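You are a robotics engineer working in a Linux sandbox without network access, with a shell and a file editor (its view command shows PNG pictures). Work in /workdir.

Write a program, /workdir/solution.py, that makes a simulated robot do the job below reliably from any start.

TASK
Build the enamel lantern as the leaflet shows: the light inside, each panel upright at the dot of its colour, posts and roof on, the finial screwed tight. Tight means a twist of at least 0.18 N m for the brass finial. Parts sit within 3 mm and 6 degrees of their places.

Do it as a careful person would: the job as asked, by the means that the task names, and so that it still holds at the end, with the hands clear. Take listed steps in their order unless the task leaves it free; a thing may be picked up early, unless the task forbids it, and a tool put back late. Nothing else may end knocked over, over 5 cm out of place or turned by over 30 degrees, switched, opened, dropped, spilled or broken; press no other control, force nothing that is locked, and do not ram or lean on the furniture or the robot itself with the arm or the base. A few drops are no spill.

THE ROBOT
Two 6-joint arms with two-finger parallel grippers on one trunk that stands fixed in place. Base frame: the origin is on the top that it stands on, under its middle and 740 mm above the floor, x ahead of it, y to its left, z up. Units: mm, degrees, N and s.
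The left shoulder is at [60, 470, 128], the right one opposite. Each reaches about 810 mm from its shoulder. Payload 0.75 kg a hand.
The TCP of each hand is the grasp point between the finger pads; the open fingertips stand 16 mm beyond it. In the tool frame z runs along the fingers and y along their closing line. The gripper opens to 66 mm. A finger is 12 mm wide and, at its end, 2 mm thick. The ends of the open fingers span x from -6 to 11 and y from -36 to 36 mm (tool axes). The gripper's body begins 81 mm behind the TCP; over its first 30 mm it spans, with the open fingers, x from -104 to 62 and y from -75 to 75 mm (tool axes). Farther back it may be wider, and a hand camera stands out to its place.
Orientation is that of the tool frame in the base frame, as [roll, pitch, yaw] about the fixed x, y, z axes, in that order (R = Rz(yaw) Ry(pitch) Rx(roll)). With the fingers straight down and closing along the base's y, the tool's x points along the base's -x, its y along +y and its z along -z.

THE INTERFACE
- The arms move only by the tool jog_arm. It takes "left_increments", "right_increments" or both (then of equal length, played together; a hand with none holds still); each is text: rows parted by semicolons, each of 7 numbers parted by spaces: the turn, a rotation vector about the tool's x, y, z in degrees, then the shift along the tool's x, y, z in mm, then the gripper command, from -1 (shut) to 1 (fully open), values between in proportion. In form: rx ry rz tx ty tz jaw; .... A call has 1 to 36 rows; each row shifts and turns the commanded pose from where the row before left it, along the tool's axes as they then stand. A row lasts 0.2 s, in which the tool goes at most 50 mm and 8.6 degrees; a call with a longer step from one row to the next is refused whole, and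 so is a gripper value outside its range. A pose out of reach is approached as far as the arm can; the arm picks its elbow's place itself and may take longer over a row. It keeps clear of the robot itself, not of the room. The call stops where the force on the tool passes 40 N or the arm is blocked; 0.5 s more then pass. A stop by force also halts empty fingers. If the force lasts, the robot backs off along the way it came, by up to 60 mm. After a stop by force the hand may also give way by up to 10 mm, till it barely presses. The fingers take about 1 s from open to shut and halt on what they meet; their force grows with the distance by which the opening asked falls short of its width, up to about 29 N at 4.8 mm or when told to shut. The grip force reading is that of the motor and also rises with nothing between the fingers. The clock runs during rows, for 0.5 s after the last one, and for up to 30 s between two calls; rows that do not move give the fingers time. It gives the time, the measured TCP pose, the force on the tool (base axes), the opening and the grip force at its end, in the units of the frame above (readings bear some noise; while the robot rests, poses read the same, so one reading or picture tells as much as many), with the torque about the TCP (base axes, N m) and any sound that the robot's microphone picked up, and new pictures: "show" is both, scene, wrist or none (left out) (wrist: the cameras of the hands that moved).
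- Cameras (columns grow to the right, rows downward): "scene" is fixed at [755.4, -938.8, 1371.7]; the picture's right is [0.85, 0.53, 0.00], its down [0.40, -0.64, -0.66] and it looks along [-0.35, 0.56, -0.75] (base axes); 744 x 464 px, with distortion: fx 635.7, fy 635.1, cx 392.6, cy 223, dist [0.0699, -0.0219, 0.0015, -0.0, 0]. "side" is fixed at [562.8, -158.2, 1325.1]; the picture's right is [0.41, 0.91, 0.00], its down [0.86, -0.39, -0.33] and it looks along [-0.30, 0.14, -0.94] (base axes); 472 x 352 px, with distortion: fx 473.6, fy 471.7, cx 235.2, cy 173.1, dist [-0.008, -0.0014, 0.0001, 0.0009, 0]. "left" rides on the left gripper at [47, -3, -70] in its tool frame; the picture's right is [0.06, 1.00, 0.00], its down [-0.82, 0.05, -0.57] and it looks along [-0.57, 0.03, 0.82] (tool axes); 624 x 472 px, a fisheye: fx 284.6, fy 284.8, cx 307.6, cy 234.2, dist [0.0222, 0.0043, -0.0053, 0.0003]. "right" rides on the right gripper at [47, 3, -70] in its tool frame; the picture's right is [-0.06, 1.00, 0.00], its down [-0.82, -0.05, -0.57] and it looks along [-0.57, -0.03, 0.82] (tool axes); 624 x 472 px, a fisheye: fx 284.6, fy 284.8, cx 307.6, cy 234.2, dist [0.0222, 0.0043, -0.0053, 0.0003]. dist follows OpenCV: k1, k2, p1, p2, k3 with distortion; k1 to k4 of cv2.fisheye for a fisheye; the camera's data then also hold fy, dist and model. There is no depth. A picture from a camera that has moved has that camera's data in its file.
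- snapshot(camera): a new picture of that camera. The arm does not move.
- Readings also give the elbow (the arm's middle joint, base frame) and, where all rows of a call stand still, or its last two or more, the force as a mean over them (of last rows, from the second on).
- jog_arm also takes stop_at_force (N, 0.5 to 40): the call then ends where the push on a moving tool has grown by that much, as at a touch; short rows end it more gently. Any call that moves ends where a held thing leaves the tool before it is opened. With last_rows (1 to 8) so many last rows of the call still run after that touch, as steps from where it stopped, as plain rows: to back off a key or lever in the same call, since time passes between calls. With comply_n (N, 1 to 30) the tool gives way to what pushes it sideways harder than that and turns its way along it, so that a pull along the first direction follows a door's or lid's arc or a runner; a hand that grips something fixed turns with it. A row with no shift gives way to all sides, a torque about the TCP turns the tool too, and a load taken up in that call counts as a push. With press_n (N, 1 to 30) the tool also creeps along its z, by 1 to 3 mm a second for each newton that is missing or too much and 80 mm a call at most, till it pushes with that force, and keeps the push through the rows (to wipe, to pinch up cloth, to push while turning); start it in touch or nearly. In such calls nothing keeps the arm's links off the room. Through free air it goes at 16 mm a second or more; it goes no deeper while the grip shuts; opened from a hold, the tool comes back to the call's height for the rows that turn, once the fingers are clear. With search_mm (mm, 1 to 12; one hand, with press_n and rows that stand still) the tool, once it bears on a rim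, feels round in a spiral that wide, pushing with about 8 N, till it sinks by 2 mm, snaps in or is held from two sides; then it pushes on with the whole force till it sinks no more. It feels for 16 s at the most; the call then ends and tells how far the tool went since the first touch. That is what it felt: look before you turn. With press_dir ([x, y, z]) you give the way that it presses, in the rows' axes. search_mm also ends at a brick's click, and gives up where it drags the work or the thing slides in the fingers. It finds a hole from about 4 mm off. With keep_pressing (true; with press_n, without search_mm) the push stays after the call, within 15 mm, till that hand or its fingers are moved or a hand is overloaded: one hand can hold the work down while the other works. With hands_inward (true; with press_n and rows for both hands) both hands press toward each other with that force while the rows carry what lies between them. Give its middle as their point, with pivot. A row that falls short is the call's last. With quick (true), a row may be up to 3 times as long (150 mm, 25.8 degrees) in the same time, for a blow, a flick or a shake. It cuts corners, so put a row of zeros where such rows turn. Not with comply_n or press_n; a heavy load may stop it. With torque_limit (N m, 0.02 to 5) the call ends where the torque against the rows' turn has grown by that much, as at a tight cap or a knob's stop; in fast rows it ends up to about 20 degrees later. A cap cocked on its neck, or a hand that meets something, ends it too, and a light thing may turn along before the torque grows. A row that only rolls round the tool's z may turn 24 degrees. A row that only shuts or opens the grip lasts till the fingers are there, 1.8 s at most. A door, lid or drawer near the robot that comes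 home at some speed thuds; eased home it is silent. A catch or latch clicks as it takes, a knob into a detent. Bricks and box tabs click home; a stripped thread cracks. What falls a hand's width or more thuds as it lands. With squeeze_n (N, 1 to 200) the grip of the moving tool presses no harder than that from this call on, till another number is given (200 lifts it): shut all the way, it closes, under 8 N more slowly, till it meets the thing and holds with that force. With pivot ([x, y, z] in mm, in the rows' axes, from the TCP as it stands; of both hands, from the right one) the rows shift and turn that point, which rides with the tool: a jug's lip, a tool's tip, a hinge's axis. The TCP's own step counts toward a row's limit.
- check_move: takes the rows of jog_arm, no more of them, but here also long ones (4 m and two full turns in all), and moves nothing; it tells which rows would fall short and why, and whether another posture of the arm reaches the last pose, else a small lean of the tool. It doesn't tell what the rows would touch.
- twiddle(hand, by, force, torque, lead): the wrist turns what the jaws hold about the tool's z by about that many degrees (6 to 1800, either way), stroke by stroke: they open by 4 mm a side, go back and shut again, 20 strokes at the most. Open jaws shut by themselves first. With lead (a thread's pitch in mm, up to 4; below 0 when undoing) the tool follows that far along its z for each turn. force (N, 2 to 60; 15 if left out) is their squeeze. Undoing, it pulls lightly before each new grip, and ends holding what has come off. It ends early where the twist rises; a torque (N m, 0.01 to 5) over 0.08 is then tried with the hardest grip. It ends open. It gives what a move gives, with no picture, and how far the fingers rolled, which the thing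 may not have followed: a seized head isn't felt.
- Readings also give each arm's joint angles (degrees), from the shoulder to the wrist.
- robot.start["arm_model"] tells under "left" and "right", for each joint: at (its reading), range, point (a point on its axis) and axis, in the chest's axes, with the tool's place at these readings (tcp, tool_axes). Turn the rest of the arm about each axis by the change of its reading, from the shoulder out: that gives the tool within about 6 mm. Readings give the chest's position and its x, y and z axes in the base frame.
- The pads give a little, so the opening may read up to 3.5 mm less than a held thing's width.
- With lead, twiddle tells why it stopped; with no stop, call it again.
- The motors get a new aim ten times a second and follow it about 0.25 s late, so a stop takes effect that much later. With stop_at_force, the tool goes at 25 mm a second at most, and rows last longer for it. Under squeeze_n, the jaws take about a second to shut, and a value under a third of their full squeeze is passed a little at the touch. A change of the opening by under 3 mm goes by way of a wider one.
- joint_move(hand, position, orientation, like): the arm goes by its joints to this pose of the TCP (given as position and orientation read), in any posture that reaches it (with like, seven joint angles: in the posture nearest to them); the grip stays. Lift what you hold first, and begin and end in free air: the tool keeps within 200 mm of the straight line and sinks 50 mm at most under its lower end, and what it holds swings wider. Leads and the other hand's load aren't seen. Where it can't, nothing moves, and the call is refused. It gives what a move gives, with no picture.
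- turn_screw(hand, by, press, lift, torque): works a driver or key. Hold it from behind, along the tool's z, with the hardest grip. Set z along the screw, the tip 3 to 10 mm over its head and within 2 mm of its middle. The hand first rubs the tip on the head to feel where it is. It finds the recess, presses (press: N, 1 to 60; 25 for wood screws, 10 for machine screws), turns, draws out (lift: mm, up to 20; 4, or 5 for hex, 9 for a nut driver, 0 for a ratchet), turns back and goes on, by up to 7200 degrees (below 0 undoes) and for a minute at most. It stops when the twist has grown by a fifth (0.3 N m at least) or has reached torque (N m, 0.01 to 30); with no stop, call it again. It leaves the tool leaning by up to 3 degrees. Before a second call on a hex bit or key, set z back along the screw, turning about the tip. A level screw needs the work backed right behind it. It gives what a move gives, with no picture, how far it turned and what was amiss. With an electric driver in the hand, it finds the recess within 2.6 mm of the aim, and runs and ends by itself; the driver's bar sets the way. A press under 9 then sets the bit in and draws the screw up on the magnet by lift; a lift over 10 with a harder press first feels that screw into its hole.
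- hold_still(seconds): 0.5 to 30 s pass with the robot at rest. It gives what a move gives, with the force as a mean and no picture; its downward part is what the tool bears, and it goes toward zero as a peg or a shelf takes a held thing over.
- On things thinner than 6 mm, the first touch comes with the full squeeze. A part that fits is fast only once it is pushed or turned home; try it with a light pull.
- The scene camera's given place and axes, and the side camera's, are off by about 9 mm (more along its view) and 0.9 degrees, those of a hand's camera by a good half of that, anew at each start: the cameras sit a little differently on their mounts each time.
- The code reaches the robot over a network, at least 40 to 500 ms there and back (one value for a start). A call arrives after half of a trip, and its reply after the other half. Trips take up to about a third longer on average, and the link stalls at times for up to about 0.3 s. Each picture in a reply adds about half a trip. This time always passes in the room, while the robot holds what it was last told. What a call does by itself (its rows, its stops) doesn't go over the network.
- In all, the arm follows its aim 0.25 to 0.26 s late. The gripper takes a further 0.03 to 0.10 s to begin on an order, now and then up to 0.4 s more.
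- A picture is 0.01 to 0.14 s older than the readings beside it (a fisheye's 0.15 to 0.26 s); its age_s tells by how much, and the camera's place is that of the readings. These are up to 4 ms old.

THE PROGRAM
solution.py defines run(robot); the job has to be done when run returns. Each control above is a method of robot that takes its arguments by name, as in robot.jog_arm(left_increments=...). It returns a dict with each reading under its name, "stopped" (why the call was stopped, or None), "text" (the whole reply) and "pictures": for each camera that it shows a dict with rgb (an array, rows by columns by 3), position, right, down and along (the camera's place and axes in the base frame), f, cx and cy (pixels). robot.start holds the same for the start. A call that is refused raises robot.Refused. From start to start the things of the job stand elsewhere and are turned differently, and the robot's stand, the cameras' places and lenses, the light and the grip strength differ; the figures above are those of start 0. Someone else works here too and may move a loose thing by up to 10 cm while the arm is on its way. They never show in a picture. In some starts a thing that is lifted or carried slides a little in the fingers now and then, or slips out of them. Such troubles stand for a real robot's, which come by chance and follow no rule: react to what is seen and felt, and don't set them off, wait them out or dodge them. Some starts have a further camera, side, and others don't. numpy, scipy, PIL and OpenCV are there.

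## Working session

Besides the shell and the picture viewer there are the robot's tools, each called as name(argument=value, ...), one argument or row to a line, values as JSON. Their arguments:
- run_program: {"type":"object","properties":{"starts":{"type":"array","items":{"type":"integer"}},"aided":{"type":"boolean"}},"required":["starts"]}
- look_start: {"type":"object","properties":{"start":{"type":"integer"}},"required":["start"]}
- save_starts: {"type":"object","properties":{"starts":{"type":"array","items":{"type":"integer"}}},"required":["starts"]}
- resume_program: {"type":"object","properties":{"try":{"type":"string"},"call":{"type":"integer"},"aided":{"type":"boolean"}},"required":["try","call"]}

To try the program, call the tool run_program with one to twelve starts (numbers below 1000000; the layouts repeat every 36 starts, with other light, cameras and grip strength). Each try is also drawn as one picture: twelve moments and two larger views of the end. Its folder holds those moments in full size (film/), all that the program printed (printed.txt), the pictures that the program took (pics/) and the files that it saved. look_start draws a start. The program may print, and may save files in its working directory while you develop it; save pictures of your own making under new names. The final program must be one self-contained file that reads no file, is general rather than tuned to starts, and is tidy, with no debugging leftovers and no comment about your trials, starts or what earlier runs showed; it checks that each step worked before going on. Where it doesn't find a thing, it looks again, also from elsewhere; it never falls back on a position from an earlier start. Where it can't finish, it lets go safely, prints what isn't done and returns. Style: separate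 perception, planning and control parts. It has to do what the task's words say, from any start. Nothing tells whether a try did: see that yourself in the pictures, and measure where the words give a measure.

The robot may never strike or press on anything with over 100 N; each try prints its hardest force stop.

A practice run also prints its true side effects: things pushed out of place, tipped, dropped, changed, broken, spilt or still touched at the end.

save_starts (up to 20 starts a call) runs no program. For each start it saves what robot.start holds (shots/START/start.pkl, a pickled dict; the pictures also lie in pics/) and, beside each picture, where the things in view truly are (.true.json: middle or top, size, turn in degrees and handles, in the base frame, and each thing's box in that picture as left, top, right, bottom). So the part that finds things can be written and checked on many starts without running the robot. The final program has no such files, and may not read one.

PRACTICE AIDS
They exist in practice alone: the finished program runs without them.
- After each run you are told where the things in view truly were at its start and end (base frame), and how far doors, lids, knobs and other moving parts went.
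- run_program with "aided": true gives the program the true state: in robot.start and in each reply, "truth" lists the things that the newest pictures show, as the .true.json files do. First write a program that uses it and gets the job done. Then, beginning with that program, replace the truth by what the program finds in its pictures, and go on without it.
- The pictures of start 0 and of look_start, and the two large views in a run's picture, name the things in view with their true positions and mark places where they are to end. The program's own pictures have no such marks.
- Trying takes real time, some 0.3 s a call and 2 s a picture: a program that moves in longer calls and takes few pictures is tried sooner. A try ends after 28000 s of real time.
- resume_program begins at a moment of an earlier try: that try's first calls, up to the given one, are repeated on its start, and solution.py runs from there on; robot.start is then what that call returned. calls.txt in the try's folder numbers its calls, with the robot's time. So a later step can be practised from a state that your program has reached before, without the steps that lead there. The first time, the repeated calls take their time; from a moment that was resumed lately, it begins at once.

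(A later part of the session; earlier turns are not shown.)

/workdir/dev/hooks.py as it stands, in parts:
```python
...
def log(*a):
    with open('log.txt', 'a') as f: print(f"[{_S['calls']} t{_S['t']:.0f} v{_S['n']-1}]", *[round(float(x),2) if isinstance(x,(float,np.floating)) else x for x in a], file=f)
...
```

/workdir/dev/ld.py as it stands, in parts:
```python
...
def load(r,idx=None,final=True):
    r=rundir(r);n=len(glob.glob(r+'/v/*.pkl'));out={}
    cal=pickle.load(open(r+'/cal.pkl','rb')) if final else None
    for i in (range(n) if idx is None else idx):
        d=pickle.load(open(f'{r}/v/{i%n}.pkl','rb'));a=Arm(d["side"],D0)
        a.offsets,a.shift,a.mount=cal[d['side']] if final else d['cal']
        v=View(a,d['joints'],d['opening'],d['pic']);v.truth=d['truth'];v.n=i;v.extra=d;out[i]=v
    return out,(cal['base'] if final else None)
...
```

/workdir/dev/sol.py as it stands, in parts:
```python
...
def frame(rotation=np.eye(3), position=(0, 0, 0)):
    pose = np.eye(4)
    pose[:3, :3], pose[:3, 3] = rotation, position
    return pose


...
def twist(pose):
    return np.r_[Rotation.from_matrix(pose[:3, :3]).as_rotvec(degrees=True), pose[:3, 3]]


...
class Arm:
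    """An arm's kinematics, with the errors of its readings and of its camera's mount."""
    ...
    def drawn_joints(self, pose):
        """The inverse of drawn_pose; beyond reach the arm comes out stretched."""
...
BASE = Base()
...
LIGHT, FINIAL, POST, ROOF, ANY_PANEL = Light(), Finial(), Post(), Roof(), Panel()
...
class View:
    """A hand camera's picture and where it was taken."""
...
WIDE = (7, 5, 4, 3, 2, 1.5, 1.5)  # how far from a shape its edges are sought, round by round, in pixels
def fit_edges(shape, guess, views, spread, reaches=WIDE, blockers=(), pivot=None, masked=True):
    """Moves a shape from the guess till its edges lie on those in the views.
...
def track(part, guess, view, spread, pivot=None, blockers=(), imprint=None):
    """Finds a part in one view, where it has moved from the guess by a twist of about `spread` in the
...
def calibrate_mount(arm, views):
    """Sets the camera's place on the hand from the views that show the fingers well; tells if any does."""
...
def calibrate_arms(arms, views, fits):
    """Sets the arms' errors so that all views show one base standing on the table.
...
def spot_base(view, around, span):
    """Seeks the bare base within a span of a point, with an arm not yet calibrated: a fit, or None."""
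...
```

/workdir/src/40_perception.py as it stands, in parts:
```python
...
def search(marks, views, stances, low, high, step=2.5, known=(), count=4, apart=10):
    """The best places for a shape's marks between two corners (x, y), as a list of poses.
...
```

View /workdir/pics/m.png

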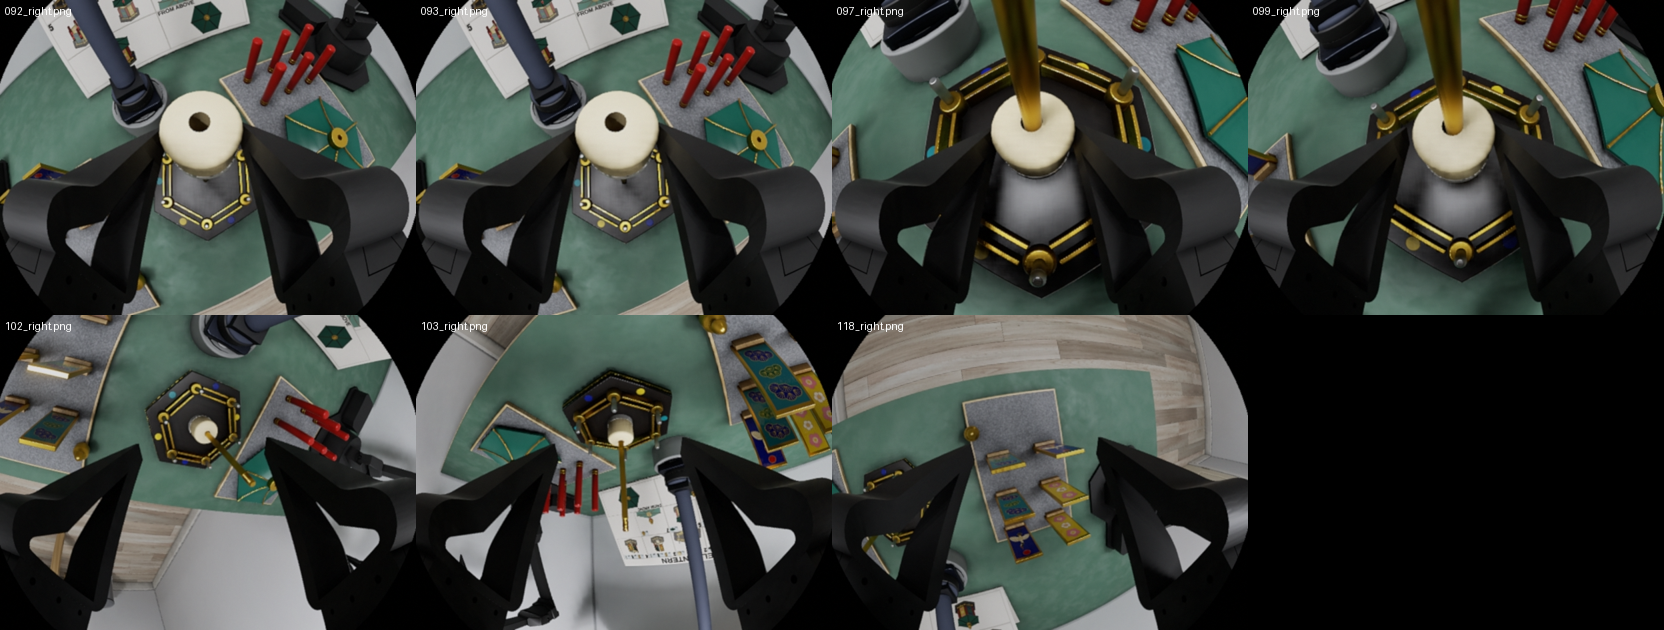

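run_program(
  starts=[196],
)

```text
start 196: the program ran to its end; ended at 1334 s after 345 calls; force stops 0; side effects: none; picture: runs/052_start196/film.png
truly, at the start (base frame, mm): lantern base middle [236.0, 10.0, 94.0], turned -26.0 degrees; blue crane panel middle [207.0, -269.0, 67.0], turned 89.0 degrees; teal pine panel middle [133.0, -178.0, 67.0], turned 89.0 degrees; yellow blossom panel middle [57.0, -267.0, 67.0], turned 89.0 degrees; blue crane panel middle [58.0, -177.0, 67.0], turned 89.0 degrees; teal pine panel middle [208.0, -179.0, 67.0], turned 89.0 degrees; yellow blossom panel middle [132.0, -268.0, 67.0], turned 89.0 degrees; red lantern post middle [95.0, 195.0, 63.0], turned 90.0 degrees; red lantern post middle [95.0, 255.0, 63.0], turned 90.0 degrees; red lantern post middle [95.0, 315.0, 63.0], turned 90.0 degrees; red lantern post middle [40.0, 195.0, 63.0], turned 90.0 degrees; red lantern post middle [40.0, 255.0, 63.0], turned 90.0 degrees; red lantern post middle [40.0, 315.0, 63.0], turned 90.0 degrees; cream ring light middle [256.0, -350.0, 19.0], turned 178.0 degrees; green lantern roof middle [220.0, 255.0, 34.0], turned 90.0 degrees; brass finial middle [259.0, -141.0, 30.0], turned -87.0 degrees
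truly, at the end (base frame, mm): lantern base middle [236.0, 10.0, 94.0], turned -26.0 degrees; blue crane panel middle [293.0, 14.0, 75.0], turned 94.0 degrees; teal pine panel middle [211.0, -42.0, 75.0], turned 154.0 degrees; yellow blossom panel middle [267.0, -38.0, 75.0], turned -146.0 degrees; blue crane panel middle [179.0, 7.0, 75.0], turned -86.0 degrees; teal pine panel middle [262.0, 61.0, 75.0], turned 154.0 degrees; yellow blossom panel middle [204.0, 57.0, 75.0], turned -146.0 degrees; red lantern post middle [241.0, -56.0, 83.0], turned -163.0 degrees; red lantern post middle [181.0, -27.0, 83.0], turned -144.0 degrees; red lantern post middle [177.0, 39.0, 82.0], turned -173.0 degrees; red lantern post middle [296.0, -20.0, 83.0], turned 157.0 degrees; red lantern post middle [291.0, 46.0, 83.0], turned -134.0 degrees; red lantern post middle [232.0, 76.0, 83.0], turned -130.0 degrees; cream ring light middle [236.0, 10.0, 37.0], turned -128.0 degrees; green lantern roof middle [236.0, 9.0, 151.0], turned -26.0 degrees; brass finial middle [236.0, 10.0, 194.0], turned -102.0 degrees
The lantern is built; its finial took a twist of 0.30 N m.
```

```bash
cd /workdir; python3 - <<'E'
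import glob,re,numpy as np
R={}
for f in sorted(glob.glob('runs/04[3-9]*/log.txt')+glob.glob('runs/05*/log.txt')):
    cur=None;prev=''
    for l in open(f):
        if '] ' in l and ' insert ' in l: cur=re.search(r'insert (?:\w+ )?(light|panel|post|roof|finial)',l); cur=cur.group(1) if cur else None
        if 'RELEASED' in l and cur:
            v=[float(x) for x in re.findall(r'-?\d+\.?\d*',l.split('RELEASED')[1])]
            R.setdefault(cur,[]).append(v[:8])
            if cur=='light': print(f[5:17],np.round(v[:8],1),prev.split(']',1)[1].strip()[:28]) if abs(v[7])>2 or max(v[:2])<0.5 else 0
        prev=l
np.set_printoptions(precision=2,suppress=True,linewidth=200)
for k,v in R.items():
    v=np.array(v);print(k,len(v),'score min',np.sort(v[:,:2].max(1))[:4],'z',v[:,7].mean().round(2),v[:,7].std().round(2),np.sort(v[:,7])[[0,1,2,-3,-2,-1]])
E
sed -n 420,640p src/40_perception.py
```

```text
light 37 score min [0.64 0.65 0.65 0.66] z 0.09 0.35 [-0.57 -0.48 -0.42  0.67  0.82  0.83]
panel 224 score min [0.45 0.49 0.58 0.59] z -1.11 0.66 [-3.08 -2.9  -2.63  1.22  2.    2.23]
post 222 score min [0.4  0.54 0.55 0.56] z 0.03 0.68 [-1.88 -1.59 -1.12  2.41  2.47  3.54]
roof 37 score min [1.25 1.25 1.25 1.28] z 1.6 0.33 [0.82 0.84 0.99 2.04 2.05 2.22]
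finial 38 score min [0.53 0.54 0.54 0.55] z 1.54 0.78 [-0.59  0.16  0.4   2.59  2.68  2.7 ]
        blockers = known + [solid.moved(guess @ seat) for part, seat in riders for solid in part.solids]
        return fit_edges(shape, guess, [view], [0.4, 0.4, 3, 4, 4, 2], (5, 4, 3, 3, 2, 1.5, 1.5), blockers)

    place = pose[:3, 3] * [1, 1, 0]
    stances = [shifted(pose @ spun(yaw), -place) for yaw in range(-28, 30, 4)]
    marks = shape.marks + [(name, weight / 4, carry(seat, points)) for part, seat in riders if part is POST
                           for name, weight, points in part.marks]
    guesses = [pose, *search(marks, [view], stances, place[:2] - 120, place[:2] + 120, 2.0, known, count=8)]
    fit = max(map(fit_at, guesses), key=lambda fit: fit.share * fit.support)
    return fit.pose if fit.share > 0.56 and fit.support > 40 else None


def plain_spots(views, known):
    """Points on the table round which the views show one even surface."""
    spots = grid(range(60, 331, 30), range(-390, 391, 30), [0])
    discs = spots[:, None] + rings((8, 16, 24), (TRAY_TOP / 2,), 16)
    unevenness = []
    for view in views:
        pixels = view.project(discs)
        seen = np.log(sample(cv2.GaussianBlur(view.rgb, (0, 0), 1.5), pixels) + 20)
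        shown = sample(uncovered(view, known), pixels).min(1) > 0.5
        unevenness.append(np.where(shown, np.ptp(seen, axis=1).max(1), np.inf))
    return spots[np.sort(unevenness, axis=0)[1] < 0.22]


def colour_shares(points, facing, views, blockers):
    """How much these points on a flat face, with this normal, look like each of the enamel's colours."""
    total, weight = np.zeros(len(ENAMELS)), 1e-6
    for view in views:
        shown = view.shows(points, blockers) * ramp(abs(unit(view.eye - points) @ facing), 0.15, 0.6)
        total += [shown @ sample(view.colour(name), view.project(points)[None])[0] for name in ENAMELS]
        weight += shown.sum()
    return total / weight


def deal_colours(shares):
    """Names the colour of each row of shares so that no colour comes more than twice."""
    rows, columns = linear_sum_assignment(np.repeat(shares, 2, axis=1), maximize=True)
    return [ENAMELS[column // 2] for column in columns]


def squared(part, held):
    """A part's pose in the tool frame as the shut fingers leave it: centred and flat on the pads."""
    pads = carry(inv(held), PAD)
    across = held[:3, 1] if isinstance(part, Panel) else unit(Y - held[1, 2] * held[:3, 2])
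    across = across * np.sign(across[1])
    rotation = turn(unit(np.cross(across, Y)) * angle_between(across, Y)) @ held[:3, :3]
    position = PAD - rotation @ pads
    return frame(rotation, position * [1, 0, 1])


def shown_marks(marks, pose, view, blockers):
    """Those marks of a part at this pose that the view shows."""
    marks = [(name, weight, points[view.shows(carry(pose, points), blockers)]) for name, weight, points in marks]
    return [mark for mark in marks if len(mark[2])]


def presence(part, pose, view, blockers):
    """How much the view shows of a part's own colour at this pose, and how much of it is in view."""
    name, _, points = part.marks[0]
    points = carry(pose, points)
    shown = view.shows(points, blockers)
    return np.array([shown @ sample(view.colour(name), view.project(points)[None])[0], shown.sum()]) / len(points)


def lean_scores(panel, pose, view, blockers):
    """For each of LEANS, how well the view shows the panel leaning by that much in its slot."""
    hinge = frame(position=panel.entry / 2 * Z)
    poses = np.array([pose @ hinge @ spun(lean, Y) @ inv(hinge) for lean in LEANS])
    shown = view.shows(carry(pose, panel.enamel), blockers).mean()
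    return ramp(shown, 0.1, 0.5) * (0.5 * picture_score(panel, poses, view)
                                    + 1.5 * outline_score(panel, poses, view, blockers))


def roof_shift(view, base_pose, seat, blockers):
    """The twist by which the roof is off its seat, in a list that is empty unless the view shows roof and base."""
    base = fit_edges(BASE, base_pose, [view], [0.2, 0.2, 2, 1, 1, 2], WIDE[2:], blockers)
    roof = fit_edges(ROOF, base_pose @ seat, [view], [0.5, 0.5, 3, 1, 1, 2], WIDE[1:])
    return [twist(inv(base.pose @ seat) @ roof.pose)] if base.confirms and roof.confirms else []


def sight_mount(view):
    """The camera's place on the hand, as the outline of the fingers in this view tells it."""
    fingers = Fingers(view.opening)
    edges = fingers.edges(None)
    shade = cv2.GaussianBlur(np.log(view.rgb.mean(2) + 15), (0, 0), 1.5)
    normals = view.normals(edges, view.tool)[1]
    offset = np.zeros(3)
    for step, steps in ((2.0, (7, 7, 13)), (0.6, (3, 3, 4))):
        lattice = np.array(list(itertools.product(*(range(-n, n + 1) for n in steps))))
        trials = offset + step * lattice @ view.arm.mount[:3, :3].T
        pixels = view.project(carry(view.tool, edges.points + trials[:, None]))
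        rise = sample(shade, pixels + 2 * normals) - sample(shade, pixels - 2 * normals)
        offset = trials[np.clip(rise, -1, 1).mean(1).argmax()]
    pivot = shifted(view.camera, view.tool[:3, :3] @ offset)
    found = fit_edges(fingers, view.tool @ frame(position=offset), [view], [0.3] * 3 + [3] * 3,
                      pivot=pivot, masked=False)
    return found._replace(pose=inv(found.pose) @ view.camera)


def calibrate_mount(arm, views):
    """Sets the camera's place on the hand from the views that show the fingers well; tells if any does."""
    fits = [sight_mount(view) for view in views]
    good = [twist(inv(arm.mount) @ fit.pose) for fit in fits if fit.share > 0.6]
    if good:
        arm.mount = arm.mount @ motion(np.median(good, 0))
        for view in views:
            view.refresh()
    return bool(good)


def calibrate_arms(arms, views, fits):
    """Sets the arms' errors so that all views show one base standing on the table.

    Returns that base's pose and how far each view is from it, in standard deviations."""
    mounts = [arm.mount for arm in arms]
    base = levelled(fits[0].pose)
    base[2, 3] = 0
    for floor in (0.7, 0.09, 0.09):
        seen = [inv(view.camera) @ nearest_turn(fit.pose, base, 60) for view, fit in zip(views, fits)]
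        noise = np.diag(np.square([floor, floor, 0.06, 0.3, 0.3, 0.35]))
        whitening = [inv(np.linalg.cholesky(inv(fit.information) + noise)) for fit in fits]
        base, errors = adjust_arms(arms, mounts, base, list(zip(views, seen, whitening)))
        for view in views:
            view.refresh()
        fits = [fit_edges(Base(), base, [view], [1, 1, 1, 3, 3, 3]) for view in views]
    return base, errors


def adjust_arms(arms, mounts, base, sightings):
    """The least-squares step of calibrate_arms."""
    spread = np.array([1.5, 0.7, 0.5, 2.5, 1.2, 4, 4, 4, 3, 0.15, 0.15, 0.15, 0.5, 0.5, 0.8])

    def apply(values):
        for arm, mount, own in zip(arms, mounts, values[3:].reshape(len(arms), -1) * spread):
            arm.offsets, arm.shift, arm.mount = own[:6], own[6:9], mount @ motion(own[9:])
        return base @ motion([0, 0, *values[:3], 0])

    def misses(values):
        moved = apply(values)
        return np.array([whitening @ twist(inv(view.arm.pose(view.joints) @ view.arm.mount @ pose) @ moved)
                         for view, pose, whitening in sightings])

    values = np.zeros(3 + len(arms) * len(spread))
    for loss in ("linear", "soft_l1", "cauchy"):
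        values = least_squares(lambda v: np.r_[misses(v).ravel(), v[3:]], values, loss=loss, f_scale=2.5,
                               max_nfev=8).x
    errors = norm(misses(values), axis=1)
    return apply(values), errors


def spot_base(view, around, span):
    """Seeks the bare base within a span of a point, with an arm not yet calibrated: a fit, or None."""
    base = Base(with_rod=False)
    stances = [shifted(spun(yaw), z * Z) for yaw in range(0, 60, 4) for z in (-15, 0, 15)]
    for pose in search(base.marks, [view], stances, around[:2] - span, around[:2] + span, 2.0, count=5):
        pose = polish(base, pose, [view], [4, 4, 2, 3, 3, 6])[1]
        fit = fit_edges(base, pose, [view], [4, 4, 4, 10, 10, 10], (4, 3, 3, 2, 2, 1.5, 1.5))
        if fit.share > 0.7 and fit.support > 110:
            return fit
    return None


def nearest_turn(pose, to, period):
    """The pose, turned about its z axis by whole periods to lie as near as can be to another."""
    apart = bearing((inv(pose) @ to)[:3, 0])
    return pose @ spun(apart - wrapped(apart, period))
```

```bash
cd /workdir; grep -n "class World" -A125 src/50_planning.py; cat dev/t116.py | head -30; grep -n "def load" -A22 dev/*.py | head -40
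```

```text
211:class World:
212-    """What is known of the table."""
213-    UNSEEN = Solid.box((-100, -420, -400), (400, 420, 195))  # where things may stand before they are found
214-
215-    def __init__(self):
216-        self.base_pose, self.dots = None, None
217-        self.anchor = None  # where the base stood on the table when it was last seen plainly
218-        self.things, self.clutter = [], []
219-        self.spots = None  # where a thing can be set down; known once the table has been surveyed
220-
221-    def set_base(self, pose, plainly=True):
222-        self.base_pose = pose
223-        if plainly:
224-            self.anchor = shifted(levelled(pose), -pose[2, 3] * Z)
225-        for thing in self.fitted():
226-            thing.pose = pose @ thing.seat
227-
228-    def set_seat(self, thing, pose):
229-        thing.pose, thing.seat = pose, inv(self.base_pose) @ pose
230-
231-    def fitted(self, kind=Part):
232-        return [thing for thing in self.things if thing.seat is not None and isinstance(thing.part, kind)]
233-
234-    def riders(self):
235-        return [(thing.part, thing.seat) for thing in self.fitted()]
236-
237-    @property
238-    def roof(self):
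239-        """The roof once it is on, else None."""
240-        return next(iter(self.fitted(Roof)), None)
241-
242-    def loose(self, part):
243-        return [thing for thing in self.things if thing.seat is None and thing.part is part]
244-
245-    def is_open(self, part, seat):
246-        return not any(thing.part is part and norm(thing.seat[:2, 3] - seat[:2, 3]) < 20 for thing in self.fitted())
247-
248-    def thing_solids(self, without=None):
249-        return [solid for thing in self.things if thing is not without and not thing.lost for solid in thing.solids]
250-
251-    def solids(self, without=None):
252-        return [solid.moved(self.base_pose) for solid in BASE.solids] + self.thing_solids(without)
253-
254-    def obstacles(self, without=None):
255-        if self.spots is None:
256-            return [TABLE, *FIXTURES, self.UNSEEN]
257-        lost = [solid for thing in self.things if thing.lost for solid in thing.solids]
258-        return [TABLE, *FIXTURES, *self.clutter, *lost, *self.solids(without)]
259-
260-
261-def leaflet_steps(world, arms):
262-    """The parts and their seats in the leaflet's order.  Round the base the places farthest from the
263-    arm come first, so that the hand need not reach over what is built."""
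264-    def far_first(side, seat):
265-        far = max(range(6), key=lambda k: norm((world.base_pose @ seat(k))[:3, 3] - arms[side].shoulder))
266-        return (far + np.array([0, 1, -1, 2, -2, 3])) % 6
267-
268-    return [(LIGHT, frame(position=BASE.PLATE * Z)),
269-            *((PANELS[world.dots[k]], BASE.slot(k)) for k in far_first("right", BASE.slot)),
270-            *((POST, BASE.pin(k)) for k in far_first("left", BASE.pin)),
271-            (ROOF, frame(position=ROOF.SEAT * Z)), (FINIAL, frame(position=FINIAL.THREAD_START * Z))]
272-
273-
274-def way_in(part, goal):
275-    """A part's poses on its way to a goal: where it takes aim, where it turns straight down, where
276-    its aim is checked, and where it is let go."""
277-    offsets = ((part.aside, 0, part.entry + part.run_up), (0, 0, part.entry + 3 * HOVER),
278-               (0, 0, part.entry + HOVER), (0, 0, max(part.release, 0)))
279-    return [goal @ frame(position=offset) for offset in offsets]
280-
281-
282-def way_down(pose, height=RUN_UP):
283-    return [shifted(pose, height * Z), pose]
284-
285-
286-def effort(router, poses, slack, room):
287-    """How awkward it is to lead the tool through these poses; infinite where that cannot be done with
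288-    so many degrees of slack at the joints and so much room round the hand."""
289-    corners = []
290-    for pose in poses:
291-        corners.append(router.arm.joints(pose, spare=slack))
292-        if corners[-1] is None:
293-            return np.inf
294-    steps = [joints for a, b, p, q in zip(corners, corners[1:], poses, poses[1:])
295-             for joints in np.linspace(a, b, 2 + int(norm(p[:3, 3] - q[:3, 3]) / 20))]
296-    gap = router.clearance(*steps)
297-    spare = np.minimum(corners - JOINT_LOW, JOINT_HIGH - corners).min(0)
298-    if gap <= room:
299-        return np.inf
300-    return 8 / (gap + 1) + ramp(spare, 18, 0).sum() + abs(corners[-1][5]) / 400
301-
302-
303-def ranked_holds(router, part, way, grip, slack, room=None):
304-    """The turns of a grip that lead a part along a way, as (effort, hold) with the easiest first."""
305-    room = max(0.3 * slack, -0.5) if room is None else room
306-    holds = [spun(angle) @ grip for angle in part.turns]
307-    rated = [(effort(router, [pose @ hold for pose in way], slack, room), hold) for hold in holds]
308-    return sorted((pair for pair in rated if np.isfinite(pair[0])), key=lambda pair: pair[0])
309-
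310-
311-def carrier(arm, world, thing, held):
312-    """The router for an arm that carries the thing at this pose in the tool frame."""
313-    return Router(arm, world.obstacles(thing), thing.part.width, carry_balls(held, thing.part.balls))
314-
315-
316-def plan_delivery(arm, world, thing, held, start, way, spin):
317-    """The spin, this one if it will do, with which a carried thing gets to a way and along it."""
318-    placer, router = Router(arm, world.obstacles(thing), thing.part.width + 4), carrier(arm, world, thing, held)
319-    for slack in (2, -2):
320-        holds = [hold for _, hold in ranked_holds(placer, thing.part, way, spin @ inv(held), slack)]
321-        holds.sort(key=lambda hold: not np.allclose(hold @ held, spin))
322-        for hold in holds[:4]:
323-            if router.any_route(start, arm.joints(way[0] @ hold, slack)):
324-                return hold @ held
325-    return None
326-
327-
328-# hold: the tool's pose in the part's frame; spin: the part's turn about its axis on the way.
329-Transfer = namedtuple("Transfer", "side thing hold spin way")
330-
331-
332-def plan_transfer(arms, world, things, way, choices, slack):
333-    """The easiest transfer of one of these like things along a way, by one of these grips, with the
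334-    first arm that can do it; None if none can."""
335-    part = things[0].part
336-    for arm in arms:
from nv import *
P={p.name:p for p in (LIGHT, FINIAL, POST, ROOF, *PANELS.values())}
def world(r,c):
    st=pickle.load(open(f'/workdir/runs/{r}/m/{c}.pkl','rb'));w=World()
    w.base_pose, w.dots, w.clutter = st['base'], st['dots'], [Solid(*s) for s in st['clutter']]
    w.anchor = shifted(levelled(w.base_pose), -w.base_pose[2, 3] * Z)
    w.things=[Thing(**dict(t,part=P[t['part']])) for t in st['things']]
    return w,[(P[n],s) for n,s in st['steps']],st
if __name__=='__main__':
    w,steps,st=world('043_start167',296);th=w.things[st['loads']['left'][0]];th.lost=True
    w.set_base(w.base_pose@motion([-0.34,-0.18,0.12,-1.72,-1.14,-2.02]))
    V=list(load('043_start167',[187,188,189],final=False)[0].values())
    for p,s in steps:
        if p is POST and w.is_open(p,s):
            seat=w.base_pose@s;m,q=try_place(POST,seat,V,w.solids(th),np.minimum(POST.slop,2));print(norm((seat-th.pose)[:2,3]).round(),round(m,2),twist(inv(seat)@q),polish(POST,seat,V,np.minimum(POST.slop,2),w.solids(th))[0], sum(presence(POST,seat,v,w.solids(th)) for v in V))
dev/e18.py:3:    def loaded(self):''','''    def router(self''','''    @property
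dev/e18.py:4:    def loaded(self):
dev/e18.py-5-        """Whether the thing is still in the fingers, if only by a narrow end."""
dev/e18.py-6-        return self.thing is not None and 0.4 < self.opening / self.thing.part.width < 1.15
dev/e18.py-7-
dev/e18.py-8-    @property
dev/e18.py-9-    def firm(self):
dev/e18.py-10-        """Whether the opening is that of the thing where it is meant to be gripped."""
dev/e18.py-11-        return self.loaded and -3.2 < self.opening - self.thing.part.width < 2.5
dev/e18.py-12-
dev/e18.py-13-''')
dev/e18.py-14-sub('src/80_fitting.py','''        if not hand.loaded:
dev/e18.py-15-            hand.set_opening(part.opening)
dev/e18.py-16-''','''        if not hand.firm:
dev/e18.py-17-            hand.set_opening(part.opening)
dev/e18.py-18-''')
dev/e18.py-19-sub('src/80_fitting.py','''        self.see_load(hand.rise(height, look=True))
dev/e18.py-20-
dev/e18.py-21-''','''        self.see_load(hand.rise(height, look=True))
dev/e18.py-22-        self.check_grip()
dev/e18.py-23-
dev/e18.py-24-    def check_grip(self):
dev/e18.py-25-        if not self.hand.firm:
dev/e18.py-26-            raise Trouble(f"the {self.hand.thing} has slid too far in the fingers")
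--
dev/final_051.py:1775:    def loaded(self):
dev/final_051.py-1776-        """Whether the thing is still in the fingers, if only by a narrow end."""
dev/final_051.py-1777-        return self.thing is not None and 0.4 < self.opening / self.thing.part.width < 1.15
dev/final_051.py-1778-
dev/final_051.py-1779-    @property
dev/final_051.py-1780-    def firm(self):
dev/final_051.py-1781-        """Whether the opening is that of the thing where it is meant to be gripped."""
dev/final_051.py-1782-        return self.loaded and -3.2 < self.opening - self.thing.part.width < 2.5
dev/final_051.py-1783-
dev/final_051.py-1784-    def router(self, world):
dev/final_051.py-1785-        if self.thing is None:
dev/final_051.py-1786-            return Router(self.arm, world.obstacles(), self.asked_opening)
dev/final_051.py-1787-        return carrier(self.arm, world, self.thing, self.held)
dev/final_051.py-1788-
dev/final_051.py-1789-    def view(self):
```

```bash
cd /workdir; grep -n "^class Arm" -A95 src/20_robot.py; sed -n 1,75p src/60_control.py; cat dev/nv.py | head -30; ls shots | tr '\n' ' '
```

```text
27:class Arm:
28-    """An arm's kinematics, with the errors of its readings and of its camera's mount."""
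29-
30-    def __init__(self, side, start):
31-        self.side = side
32-        self.sign = 1 if side == "right" else -1
33-        self.shoulder = np.array([60.0, -470.0 * self.sign, 128.0])
34-        self.offsets = np.zeros(6)
35-        self.shift = np.zeros(3)
36-        self.rest = self.joints(frame(tool_rotation(60 * self.sign), (300, -430 * self.sign, 260)))
37-        picture = start["pictures"][side]
38-        axes = Rotation.from_matrix(np.c_[picture["right"], picture["down"], picture["along"]])
39-        self.mount = inv(self.read_pose(start)) @ frame(axes.as_matrix(), picture["position"])
40-
41-    def read_pose(self, reply):
42-        rotation = Rotation.from_euler("xyz", reply[self.side + "_orientation"], degrees=True)
43-        return frame(rotation.as_matrix(), reply[self.side + "_position"])
44-
45-    def links(self, joints):
46-        """The upper arm's corner, the elbow, the wrist and the tool's pose, by the drawing."""
47-        upper = turn(self.sign * joints[0] * Z) @ turn(joints[1] * Y)
48-        lower = upper @ turn(joints[2] * Y)
49-        tool = (lower @ turn(self.sign * joints[3] * Z) @ turn(joints[4] * Y)
50-                @ turn(self.sign * joints[5] * Z))
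51-        elbow = self.shoulder + upper @ UPPER_ARM
52-        wrist = elbow + FOREARM * lower[:, 2]
53-        return self.shoulder + UPPER_ARM[2] * upper[:, 2], elbow, wrist, frame(tool, wrist + WRIST_TO_TCP * tool[:, 2])
54-
55-    def drawn_pose(self, joints):
56-        return self.links(joints)[-1]
57-
58-    def drawn_joints(self, pose):
59-        """The inverse of drawn_pose; beyond reach the arm comes out stretched."""
60-        wrist = pose[:3, 3] - WRIST_TO_TCP * pose[:3, 2] - self.shoulder
61-        upper = norm(UPPER_ARM)
62-        kink = np.arctan2(UPPER_ARM[0], UPPER_ARM[2])
63-        bend = np.arccos(np.clip((wrist @ wrist - upper ** 2 - FOREARM ** 2) / (2 * upper * FOREARM), -1, 1))
64-        rise = (np.arctan2(norm(wrist[:2]), wrist[2]) - kink
65-                - np.arctan2(FOREARM * np.sin(bend), upper + FOREARM * np.cos(bend)))
66-        swing, rise, bend = bearing(wrist), np.degrees(rise), np.degrees(bend + kink)
67-        rest = (turn(swing * Z) @ turn((rise + bend) * Y)).T @ pose[:3, :3]
68-        return np.array([self.sign * swing, rise, bend, self.sign * bearing(rest[:, 2]),
69-                         np.degrees(np.arccos(np.clip(rest[2, 2], -1, 1))),
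70-                         self.sign * bearing((-rest[2, 0], rest[2, 1]))])
71-
72-    def pose(self, joints):
73-        """Where the tool truly is at these readings."""
74-        return shifted(self.drawn_pose(joints + self.offsets), self.shift)
75-
76-    def joints(self, pose, spare=0.0):
77-        """The readings at which the tool truly has this pose; None where that is out of range."""
78-        joints = self.drawn_joints(shifted(pose, -self.shift)) - self.offsets
79-        joints[5] = wrapped(joints[5])
80-        if np.all(joints >= JOINT_LOW + spare) and np.all(joints <= JOINT_HIGH - spare):
81-            return joints
82-        return None
83-
84-    def stretched_joints(self, pose, spare):
85-        """The same, with the fingers tipped away from the shoulder as little as it takes to get there."""
86-        axis = unit(np.cross(pose[:3, 3] - self.shoulder, Z))
87-        for angle in range(0, 31, 2):
88-            joints = self.joints(frame(turn(angle * axis) @ pose[:3, :3], pose[:3, 3]), spare)
89-            if joints is not None:
90-                return joints
91-        return None
92-
93-
94-def ball_row(a, b, count):
95-    """Balls (x, y, z, radius) evenly from a to b."""
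96-    return np.linspace(a, b, count)
97-
98-
99-def finger_balls(opening):
100-    one = np.vstack([ball_row((0.2, 1.1, 14.8, 1.2), (-21, 10, -45, 4), 14),
101-                     ball_row((8.9, 1.1, 14.8, 1.2), (15, 10, -45, 4), 14),
102-                     ball_row((1, 2.5, 11, 1.5), (-14, 19, -32, 4), 8),
103-                     ball_row((8.2, 2.5, 11, 1.5), (14.5, 19, -32, 4), 8),
104-                     ball_row((-14, 20, -48, 14), (14, 20, -48, 14), 3),
105-                     ball_row((-14, 20, -68, 14), (14, 20, -68, 14), 3)]) + [0, opening / 2, 0, 0]
106-    return np.vstack([one, one * [1, -1, 1, 1]])
107-
108-
109-BODY_BALLS = np.vstack([
110-    *(ball_row((x, -66, -87, 10), (x, 66, -87, 10), 11) for x in (-8, 8)),  # the fingers' rail
111-    ball_row((51, 0, -82, 11), (20, 0, -86, 6), 4),  # the camera
112-    *(ball_row((-32, y, -95, 10), (-32, y, -125, 10), 3) for y in (-14, 14)),  # the motor
113-    *(ball_row((-103, y, -103, 9), (-70, y, -121, 11), 4) for y in (-14, 0, 14)),  # the box on its bracket
114-    *(ball_row((-112, y, -115, 9), (-45, y, -128, 9), 5) for y in (-14, 14)),
115-    ball_row((-5, 0, -125, 34), (-5, 0, -WRIST_TO_TCP, 42), 4)]) + [0, 0, 0, 3]
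116-
117-TABLE = Solid.box((-440, -650, -100), (375, 650, 0))
118-FIXTURES = [Solid.cylinder(24, 0, 900), Solid.cylinder(52, 0, 95),  # the trunk and its foot
119-            *(Solid.cylinder(70, 0, 190, (60, y)) for y in (-470, 470)),  # the shoulders
120-            *(Solid.cylinder(112, 0, 22, (60, y)) for y in (-470, 470)),  # their feet
121-            Solid.box((-440, -230, 0), (-100, 230, 320)),  # the leaflet
122-            Solid.box((-500, 640, 0), (900, 700, 900)), Solid.box((-500, -900, 0), (-300, 700, 900))]  # walls
# ----------------------------------------------------------------------------------------------
# Control: moving an arm
# ----------------------------------------------------------------------------------------------

# How far each joint trails its command because of friction.
PLAY = np.array([0.4, 0.8, 0.45, 0.25, 0.3, 0.4])
SWING = np.array([0.6, 0.5, 0.5, 0.6, 0.6, 0.8])  # how far each swings out to take up that play
MOST_SAG = 25.0  # a hand that ends farther from its aim has met something


class Hand:
    """Drives one arm through lists of joint readings, making up for the joints' friction."""

    def __init__(self, robot, side):
        self.robot, self.side = robot, side
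        self.arm = Arm(side, robot.start)
        self.read(robot.start)
        self.aim = self.joints  # the readings that the present command should lead to
        self.slack = np.zeros(6)  # which way each joint trails, from -1 to 1
        self.asked_opening = FULL_OPENING
        self.thing, self.held = None, None  # what is in the fingers, and its pose in the tool frame
        self.imprint = None  # how a panel looked there when it was first seen

    def read(self, reply):
        self.reply = reply
        self.joints = self.arm.drawn_joints(self.arm.read_pose(reply))
        self.opening = reply[self.side + "_opening"]

    @property
    def pose(self):
        return self.arm.pose(self.joints)

    @property
    def wrist(self):
        """The last joint's angle, counted about the tool's z axis."""
        return self.arm.sign * self.aim[5]

    @property
    def twisting(self):
        """The torque with which the motor turns the tool about its z axis."""
        return -self.pose[:3, 2] @ self.reply[self.side + "_ft_torque"]

    @property
    def loaded(self):
        """Whether the thing is still in the fingers, if only by a narrow end."""
        return self.thing is not None and 0.4 < self.opening / self.thing.part.width < 1.15

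    @property
    def firm(self):
        """Whether the opening is that of the thing where it is meant to be gripped."""
        return self.loaded and -3.2 < self.opening - self.thing.part.width < 2.5

    def router(self, world):
        if self.thing is None:
            return Router(self.arm, world.obstacles(), self.asked_opening)
        return carrier(self.arm, world, self.thing, self.held)

    def view(self):
        """The picture that came with the last reply."""
        return View(self.arm, self.joints, self.opening, self.reply["pictures"][self.side])

    def rows(self, path):
        rows, before = [], self.arm.drawn_pose(self.aim + PLAY * self.slack)
        for joints in path:
            self.slack = np.clip(self.slack + (joints - self.aim) / 0.08, -1, 1)
            self.aim = joints
            pose = self.arm.drawn_pose(joints + PLAY * self.slack)
            rows.append(np.r_[twist(inv(before) @ pose), self.asked_opening / FULL_OPENING * 2 - 1])
            before = pose
        return np.array(rows)

    def play(self, path, heed=1.0, look=False, **options):
        """Goes through the readings, one a row.  Later moves make up for the share `heed` of the miss
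        at the end: all of it after a long move, half after a repeated one, none after a touch."""
        aim, slack = self.aim, self.slack
from ld import *
import sys,os
SH={p.name:p for p in(BASE,LIGHT,FINIAL,POST,ANY_PANEL,ROOF,*PANELS.values())}
def notes(r,i):
    f=rundir(r)+f'/v/{i}.note';return [(SH[n],p) for n,p in pickle.load(open(f,'rb'))] if os.path.exists(f) else []
def one(r,i,mode='',size=440):
    v=load(r,[i],final=False)[0][i];N=notes(r,i)
    pts=[(E(s,p,v),(0,255,255) if s is BASE else (255,0,255)) for s,p in N] if 'n' not in mode else []
    if 'f' in mode or not N: return draw(v,pts,s=size/472,r=12)
    s,p=N[0];u=v.project(carry(p,s.solids[0].moved(np.eye(4)).outline()));lo,hi=u.min(0),u.max(0);h=max((hi-lo).max()*.58,45)
    if 'b' in mode: lo=hi=v.project(p[:3,3]);h=45
    c=(lo+hi)/2;return draw(v,pts,(c[0]-h,c[1]-h,2*h,2*h),size/(2*h),r=16)
if __name__=='__main__':
    r=sys.argv[1];ims=[];size=440;cols=4
    for a in sys.argv[2:]:
        if a.startswith('s='): size=int(a[2:]);continue
        if a.startswith('c='): cols=int(a[2:]);continue
        if '_' in a: r=a;continue
        ims.append(one(r,int(a.rstrip('fnb')),a.lstrip('0123456789'),size))
    show(ims,min(cols,len(ims)))
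0 1 10 11 12 13 14 15 16 17 18 19 2 20 21 22 23 24 25 26 27 28 29 3 30 31 32 33 34 35 36 37 38 39 4 5 6 7 8 9 
```

save_starts(
  starts=[196],
)

```text
shots/196: start.pkl, pics/000_scene.true.json, pics/000_right.true.json, pics/000_left.true.json, pics/000_side.true.json
```

```bash
cd /workdir/dev; cat ld.py | head -40; cat > t140.py <<'E'
from nv import *
import json
from PIL import Image
R='/workdir/runs/051_start196/pics'
s0=pickle.load(open('/workdir/shots/196/start.pkl','rb'))
def pic(n,side):
    d=json.load(open(f'{R}/{n:03d}_{side}.json'));d['rgb']=np.array(Image.open(f'{R}/{n:03d}_{side}.png').convert('RGB'));return d
arms={s:Arm(s,s0) for s in('right','left')};m0={s:a.mount for s,a in arms.items()}
def V(n,side,opening=66):
    p=pic(n,side);cam=frame(Rotation.from_matrix(np.c_[p['right'],p['down'],p['along']]).as_matrix(),p['position'])
    return View(arms[side],arms[side].drawn_joints(cam@inv(m0[side])),opening,p)
for s in arms: calibrate_mount(arms[s],[V(0,s)])
def cal(idx):
    found=[]
    for side,ns in idx.items():
        views=[V(n,side) for n in ns]
        for t in np.array([(230,0,20)],float): f=spot_base(views[0],t,150)
        print('mount',calibrate_mount(arms[side],views),twist(inv(m0[side])@arms[side].mount), f.pose[:3,3])
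        fd=[(v,ft) for v in views if (ft:=spot_base(v,f.pose[:3,3],70))];print([(ft.pose[:3,3].round(),round(ft.share,2)) for v,ft in fd]);found+=fd
    views,fits=zip(*found)
    pose,err=calibrate_arms(list(arms.values()),views,fits);print('err',err,twist(pose))
    for s,a in arms.items(): print(s,a.offsets,a.shift,twist(inv(m0[s])@a.mount))
    return pose
cal(dict(right=[2,4,5,7,9,10],left=[22,24,25,27,28,30]))
pose=cal(dict(right=[42,43,45,46,47,49],left=[60,61,63,64,66,67]))
pickle.dump((pose,{s:(a.offsets,a.shift,a.mount) for s,a in arms.items()}),open('/tmp/c196.pkl','wb'))
for n,o in((83,66),(90,35),(92,35),(93,35),(97,35),(99,41),(102,66),(103,66)):
    v=V(n,'right',o);f=fit_edges(BASE,pose,[v],(0.4,0.4,0.5,2,2,1),(9,*WIDE));print(n,round(f.share,2),round(f.support),f.sought,twist(inv(pose)@f.pose))
    if n>=99:
        seat=f.pose@frame(position=BASE.PLATE*Z);s=track(LIGHT,seat,v,[2,4,2,1,1,4],seat);print('  light',s.colours,s.outline,twist(inv(seat)@s.pose))
E
time python3 t140.py
```

```text
from sol import *
import sol,pickle,glob,time
np.set_printoptions(precision=2,suppress=True,linewidth=200)
D0=pickle.load(open('/workdir/shots/0/start.pkl','rb'))
def rundir(r):
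    return r if r.startswith('/') else '/workdir/runs/'+r
def load(r,idx=None,final=True):
    r=rundir(r);n=len(glob.glob(r+'/v/*.pkl'));out={}
    cal=pickle.load(open(r+'/cal.pkl','rb')) if final else None
    for i in (range(n) if idx is None else idx):
        d=pickle.load(open(f'{r}/v/{i%n}.pkl','rb'));a=Arm(d["side"],D0)
        a.offsets,a.shift,a.mount=cal[d['side']] if final else d['cal']
        v=View(a,d['joints'],d['opening'],d['pic']);v.truth=d['truth'];v.n=i;v.extra=d;out[i]=v
    return out,(cal['base'] if final else None)
def ortho(v,z,low,high,res=2):
    xs=np.arange(high[0],low[0],-res);ys=np.arange(high[1],low[1],-res)
    P=np.stack(np.meshgrid(xs,ys,[z],indexing='ij'),-1)[:,:,0]*1.
    uv=v.project(P);return (sample(v.rgb,uv)*sample(v.clear,uv)[...,None]).astype(np.uint8)
def draw(v,pts=(),box=None,s=1,gamma=.75,label=None,r=14):
    im=v.rgb
    if box is None: box=(0,0,im.shape[1],im.shape[0])
    M=np.array([[s,0,-box[0]*s],[0,s,-box[1]*s]],float)
    c=cv2.warpAffine(im.astype(np.uint8),M,(int(round(box[2]*s)),int(round(box[3]*s))),flags=cv2.INTER_CUBIC);c=(255*(c/255.)**gamma).astype(np.uint8)
    for P,col in pts:
        if len(P):
          for q in (v.project(np.asarray(P,float).reshape(-1,3))-box[:2])*s:
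            if np.all(abs(q)<5000): cv2.circle(c,(int(q[0]*16),int(q[1]*16)),r,col,-1,cv2.LINE_AA,4)
    cv2.putText(c,str(getattr(v,'n','') if label is None else label),(3,14),0,.5,(255,255,0),1)
    return c
def zoom(v,centre,radius,pts=(),size=330,**k):
    u=v.project(np.array(centre,float));h=radius/norm(v.eye-centre)*290
    return draw(v,pts,(u[0]-h,u[1]-h,2*h,2*h),size/(2*h),**k)
def show(ims,cols=3):
    h=max(i.shape[0] for i in ims);w=max(i.shape[1] for i in ims);S=np.zeros((h*((len(ims)+cols-1)//cols),w*cols,3),np.uint8)
    for k,i in enumerate(ims): S[k//cols*h:k//cols*h+i.shape[0],k%cols*w:k%cols*w+i.shape[1]]=i
    cv2.imwrite('/workdir/pics/m.png',S[...,::-1])
def E(shape,pose,v): return carry(pose,shape.edges(carry(inv(pose),v.eye)).points)
mount True [ 0.2   0.01 -0.34  1.72 -0.71  0.42] [231.55   5.04  -1.5 ]
[(array([232.,   5.,  -1.]), np.float64(0.92)), (array([160.,  31.,  -1.]), np.float64(0.93)), (array([159.,  33.,   2.]), np.float64(0.93)), (array([157.,  27.,   2.]), np.float64(0.91)), (array([160.,  26.,  -2.]), np.float64(0.91)), (array([162.,  27.,  -4.]), np.float64(0.91))]
mount True [-0.79  0.73  0.25  0.7   3.72 -6.86] [162.6   25.55  -4.35]
[(array([163.,  25.,  -4.]), np.float64(0.92)), (array([155.,  28.,  -6.]), np.float64(0.91)), (array([161.,  28.,  -3.]), np.float64(0.91)), (array([159.,  30.,  -3.]), np.float64(0.92)), (array([156.,  30.,  -9.]), np.float64(0.94)), (array([158.,  27.,  -2.]), np.float64(0.91))]
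err [44.07 27.1   4.97 11.49  3.55 15.44  4.64  5.14  3.27  2.07 10.5   1.85] [ -0.     0.    34.33 165.15  37.66   0.  ]
right [ 0.76  1.84 -1.41 -0.7  -1.41  0.93] [  1.53  -3.35 -12.09] [  0.21  -0.09  -0.48   3.76  -0.64 -20.59]
left [-0.02 -0.18 -0.51 -0.75  1.18 -0.49] [2.34 3.7  1.45] [-0.71  0.58  0.18  0.37  4.15 -6.48]
mount True [ 0.21 -0.01 -0.35  1.74 -0.71  0.42] [169.51  30.04  -2.07]
[(array([165.,  41., -20.]), np.float64(0.91)), (array([163.,  41., -21.]), np.float64(0.9)), (array([164.,  42., -21.]), np.float64(0.91)), (array([163.,  42., -21.]), np.float64(0.9)), (array([164.,  42., -21.]), np.float64(0.91)), (array([167.,  42., -21.]), np.float64(0.9))]
mount True [-0.8   0.73  0.25  0.71  3.71 -6.87] [166.1   36.58   0.08]
[(array([167.,  36.,   0.]), np.float64(0.93)), (array([166.,  39.,  -2.]), np.float64(0.92)), (array([166.,  39.,   1.]), np.float64(0.92)), (array([165.,  39.,   1.]), np.float64(0.91)), (array([163.,  40.,  -2.]), np.float64(0.93)), (array([164.,  38.,   1.]), np.float64(0.92))]
err [ 0.9   1.09  2.11  3.39  1.09  0.95  7.79 13.67  2.34  7.84 11.25  5.12] [  0.    -0.    33.4  163.36  36.25  -0.  ]
right [ 0.46 -0.11  0.12 -0.68 -1.05  1.44] [-0.04 -0.13 -0.57] [ 0.19 -0.01 -0.35  1.8  -1.13 -0.01]
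left [ 0.37 -0.04 -0.5  -1.3   1.31 -1.15] [0.04 0.13 2.52] [-0.67  0.66  0.21  0.54  5.13 -7.33]
83 0.86 442 598 [ 0.06  0.13 -0.09 -0.5   0.04  0.48]
90 0.55 212 435 [ 0.36  0.16 -0.16 -0.29 -0.04 -0.57]
92 0.53 203 428 [ 0.34  0.22 -0.07 -0.26  0.05  0.47]
93 0.54 202 422 [ 0.39  0.24 -0.07 -0.34  0.28 -0.25]
97 0.74 188 323 [-0.16 -0.01 -0.02  0.54 -0.06  0.39]
99 0.79 204 318 [ 0.08 -0.   -0.03  0.05  0.02  0.37]
  light 0.13909772038459778 -0.0014097900201765232 [ 1.56  0.47  0.07 -0.52 -0.32  0.36]
102 0.87 417 581 [-0.01  0.12 -0.05 -0.01 -0.12 -0.07]
  light 0.684607520699501 0.7786609824764334 [-0.37 -0.53  0.06 -0.13  0.15  0.87]
103 0.74 337 588 [-0.18 -0.29 -0.05 -0.18  0.5   0.46]
  light 0.6323873847723007 0.7386954717447651 [-0.48 -0.19  0.06  0.32 -0.5   0.84]
real	0m13.643s
user	0m13.428s
sys	0m0.388s
```

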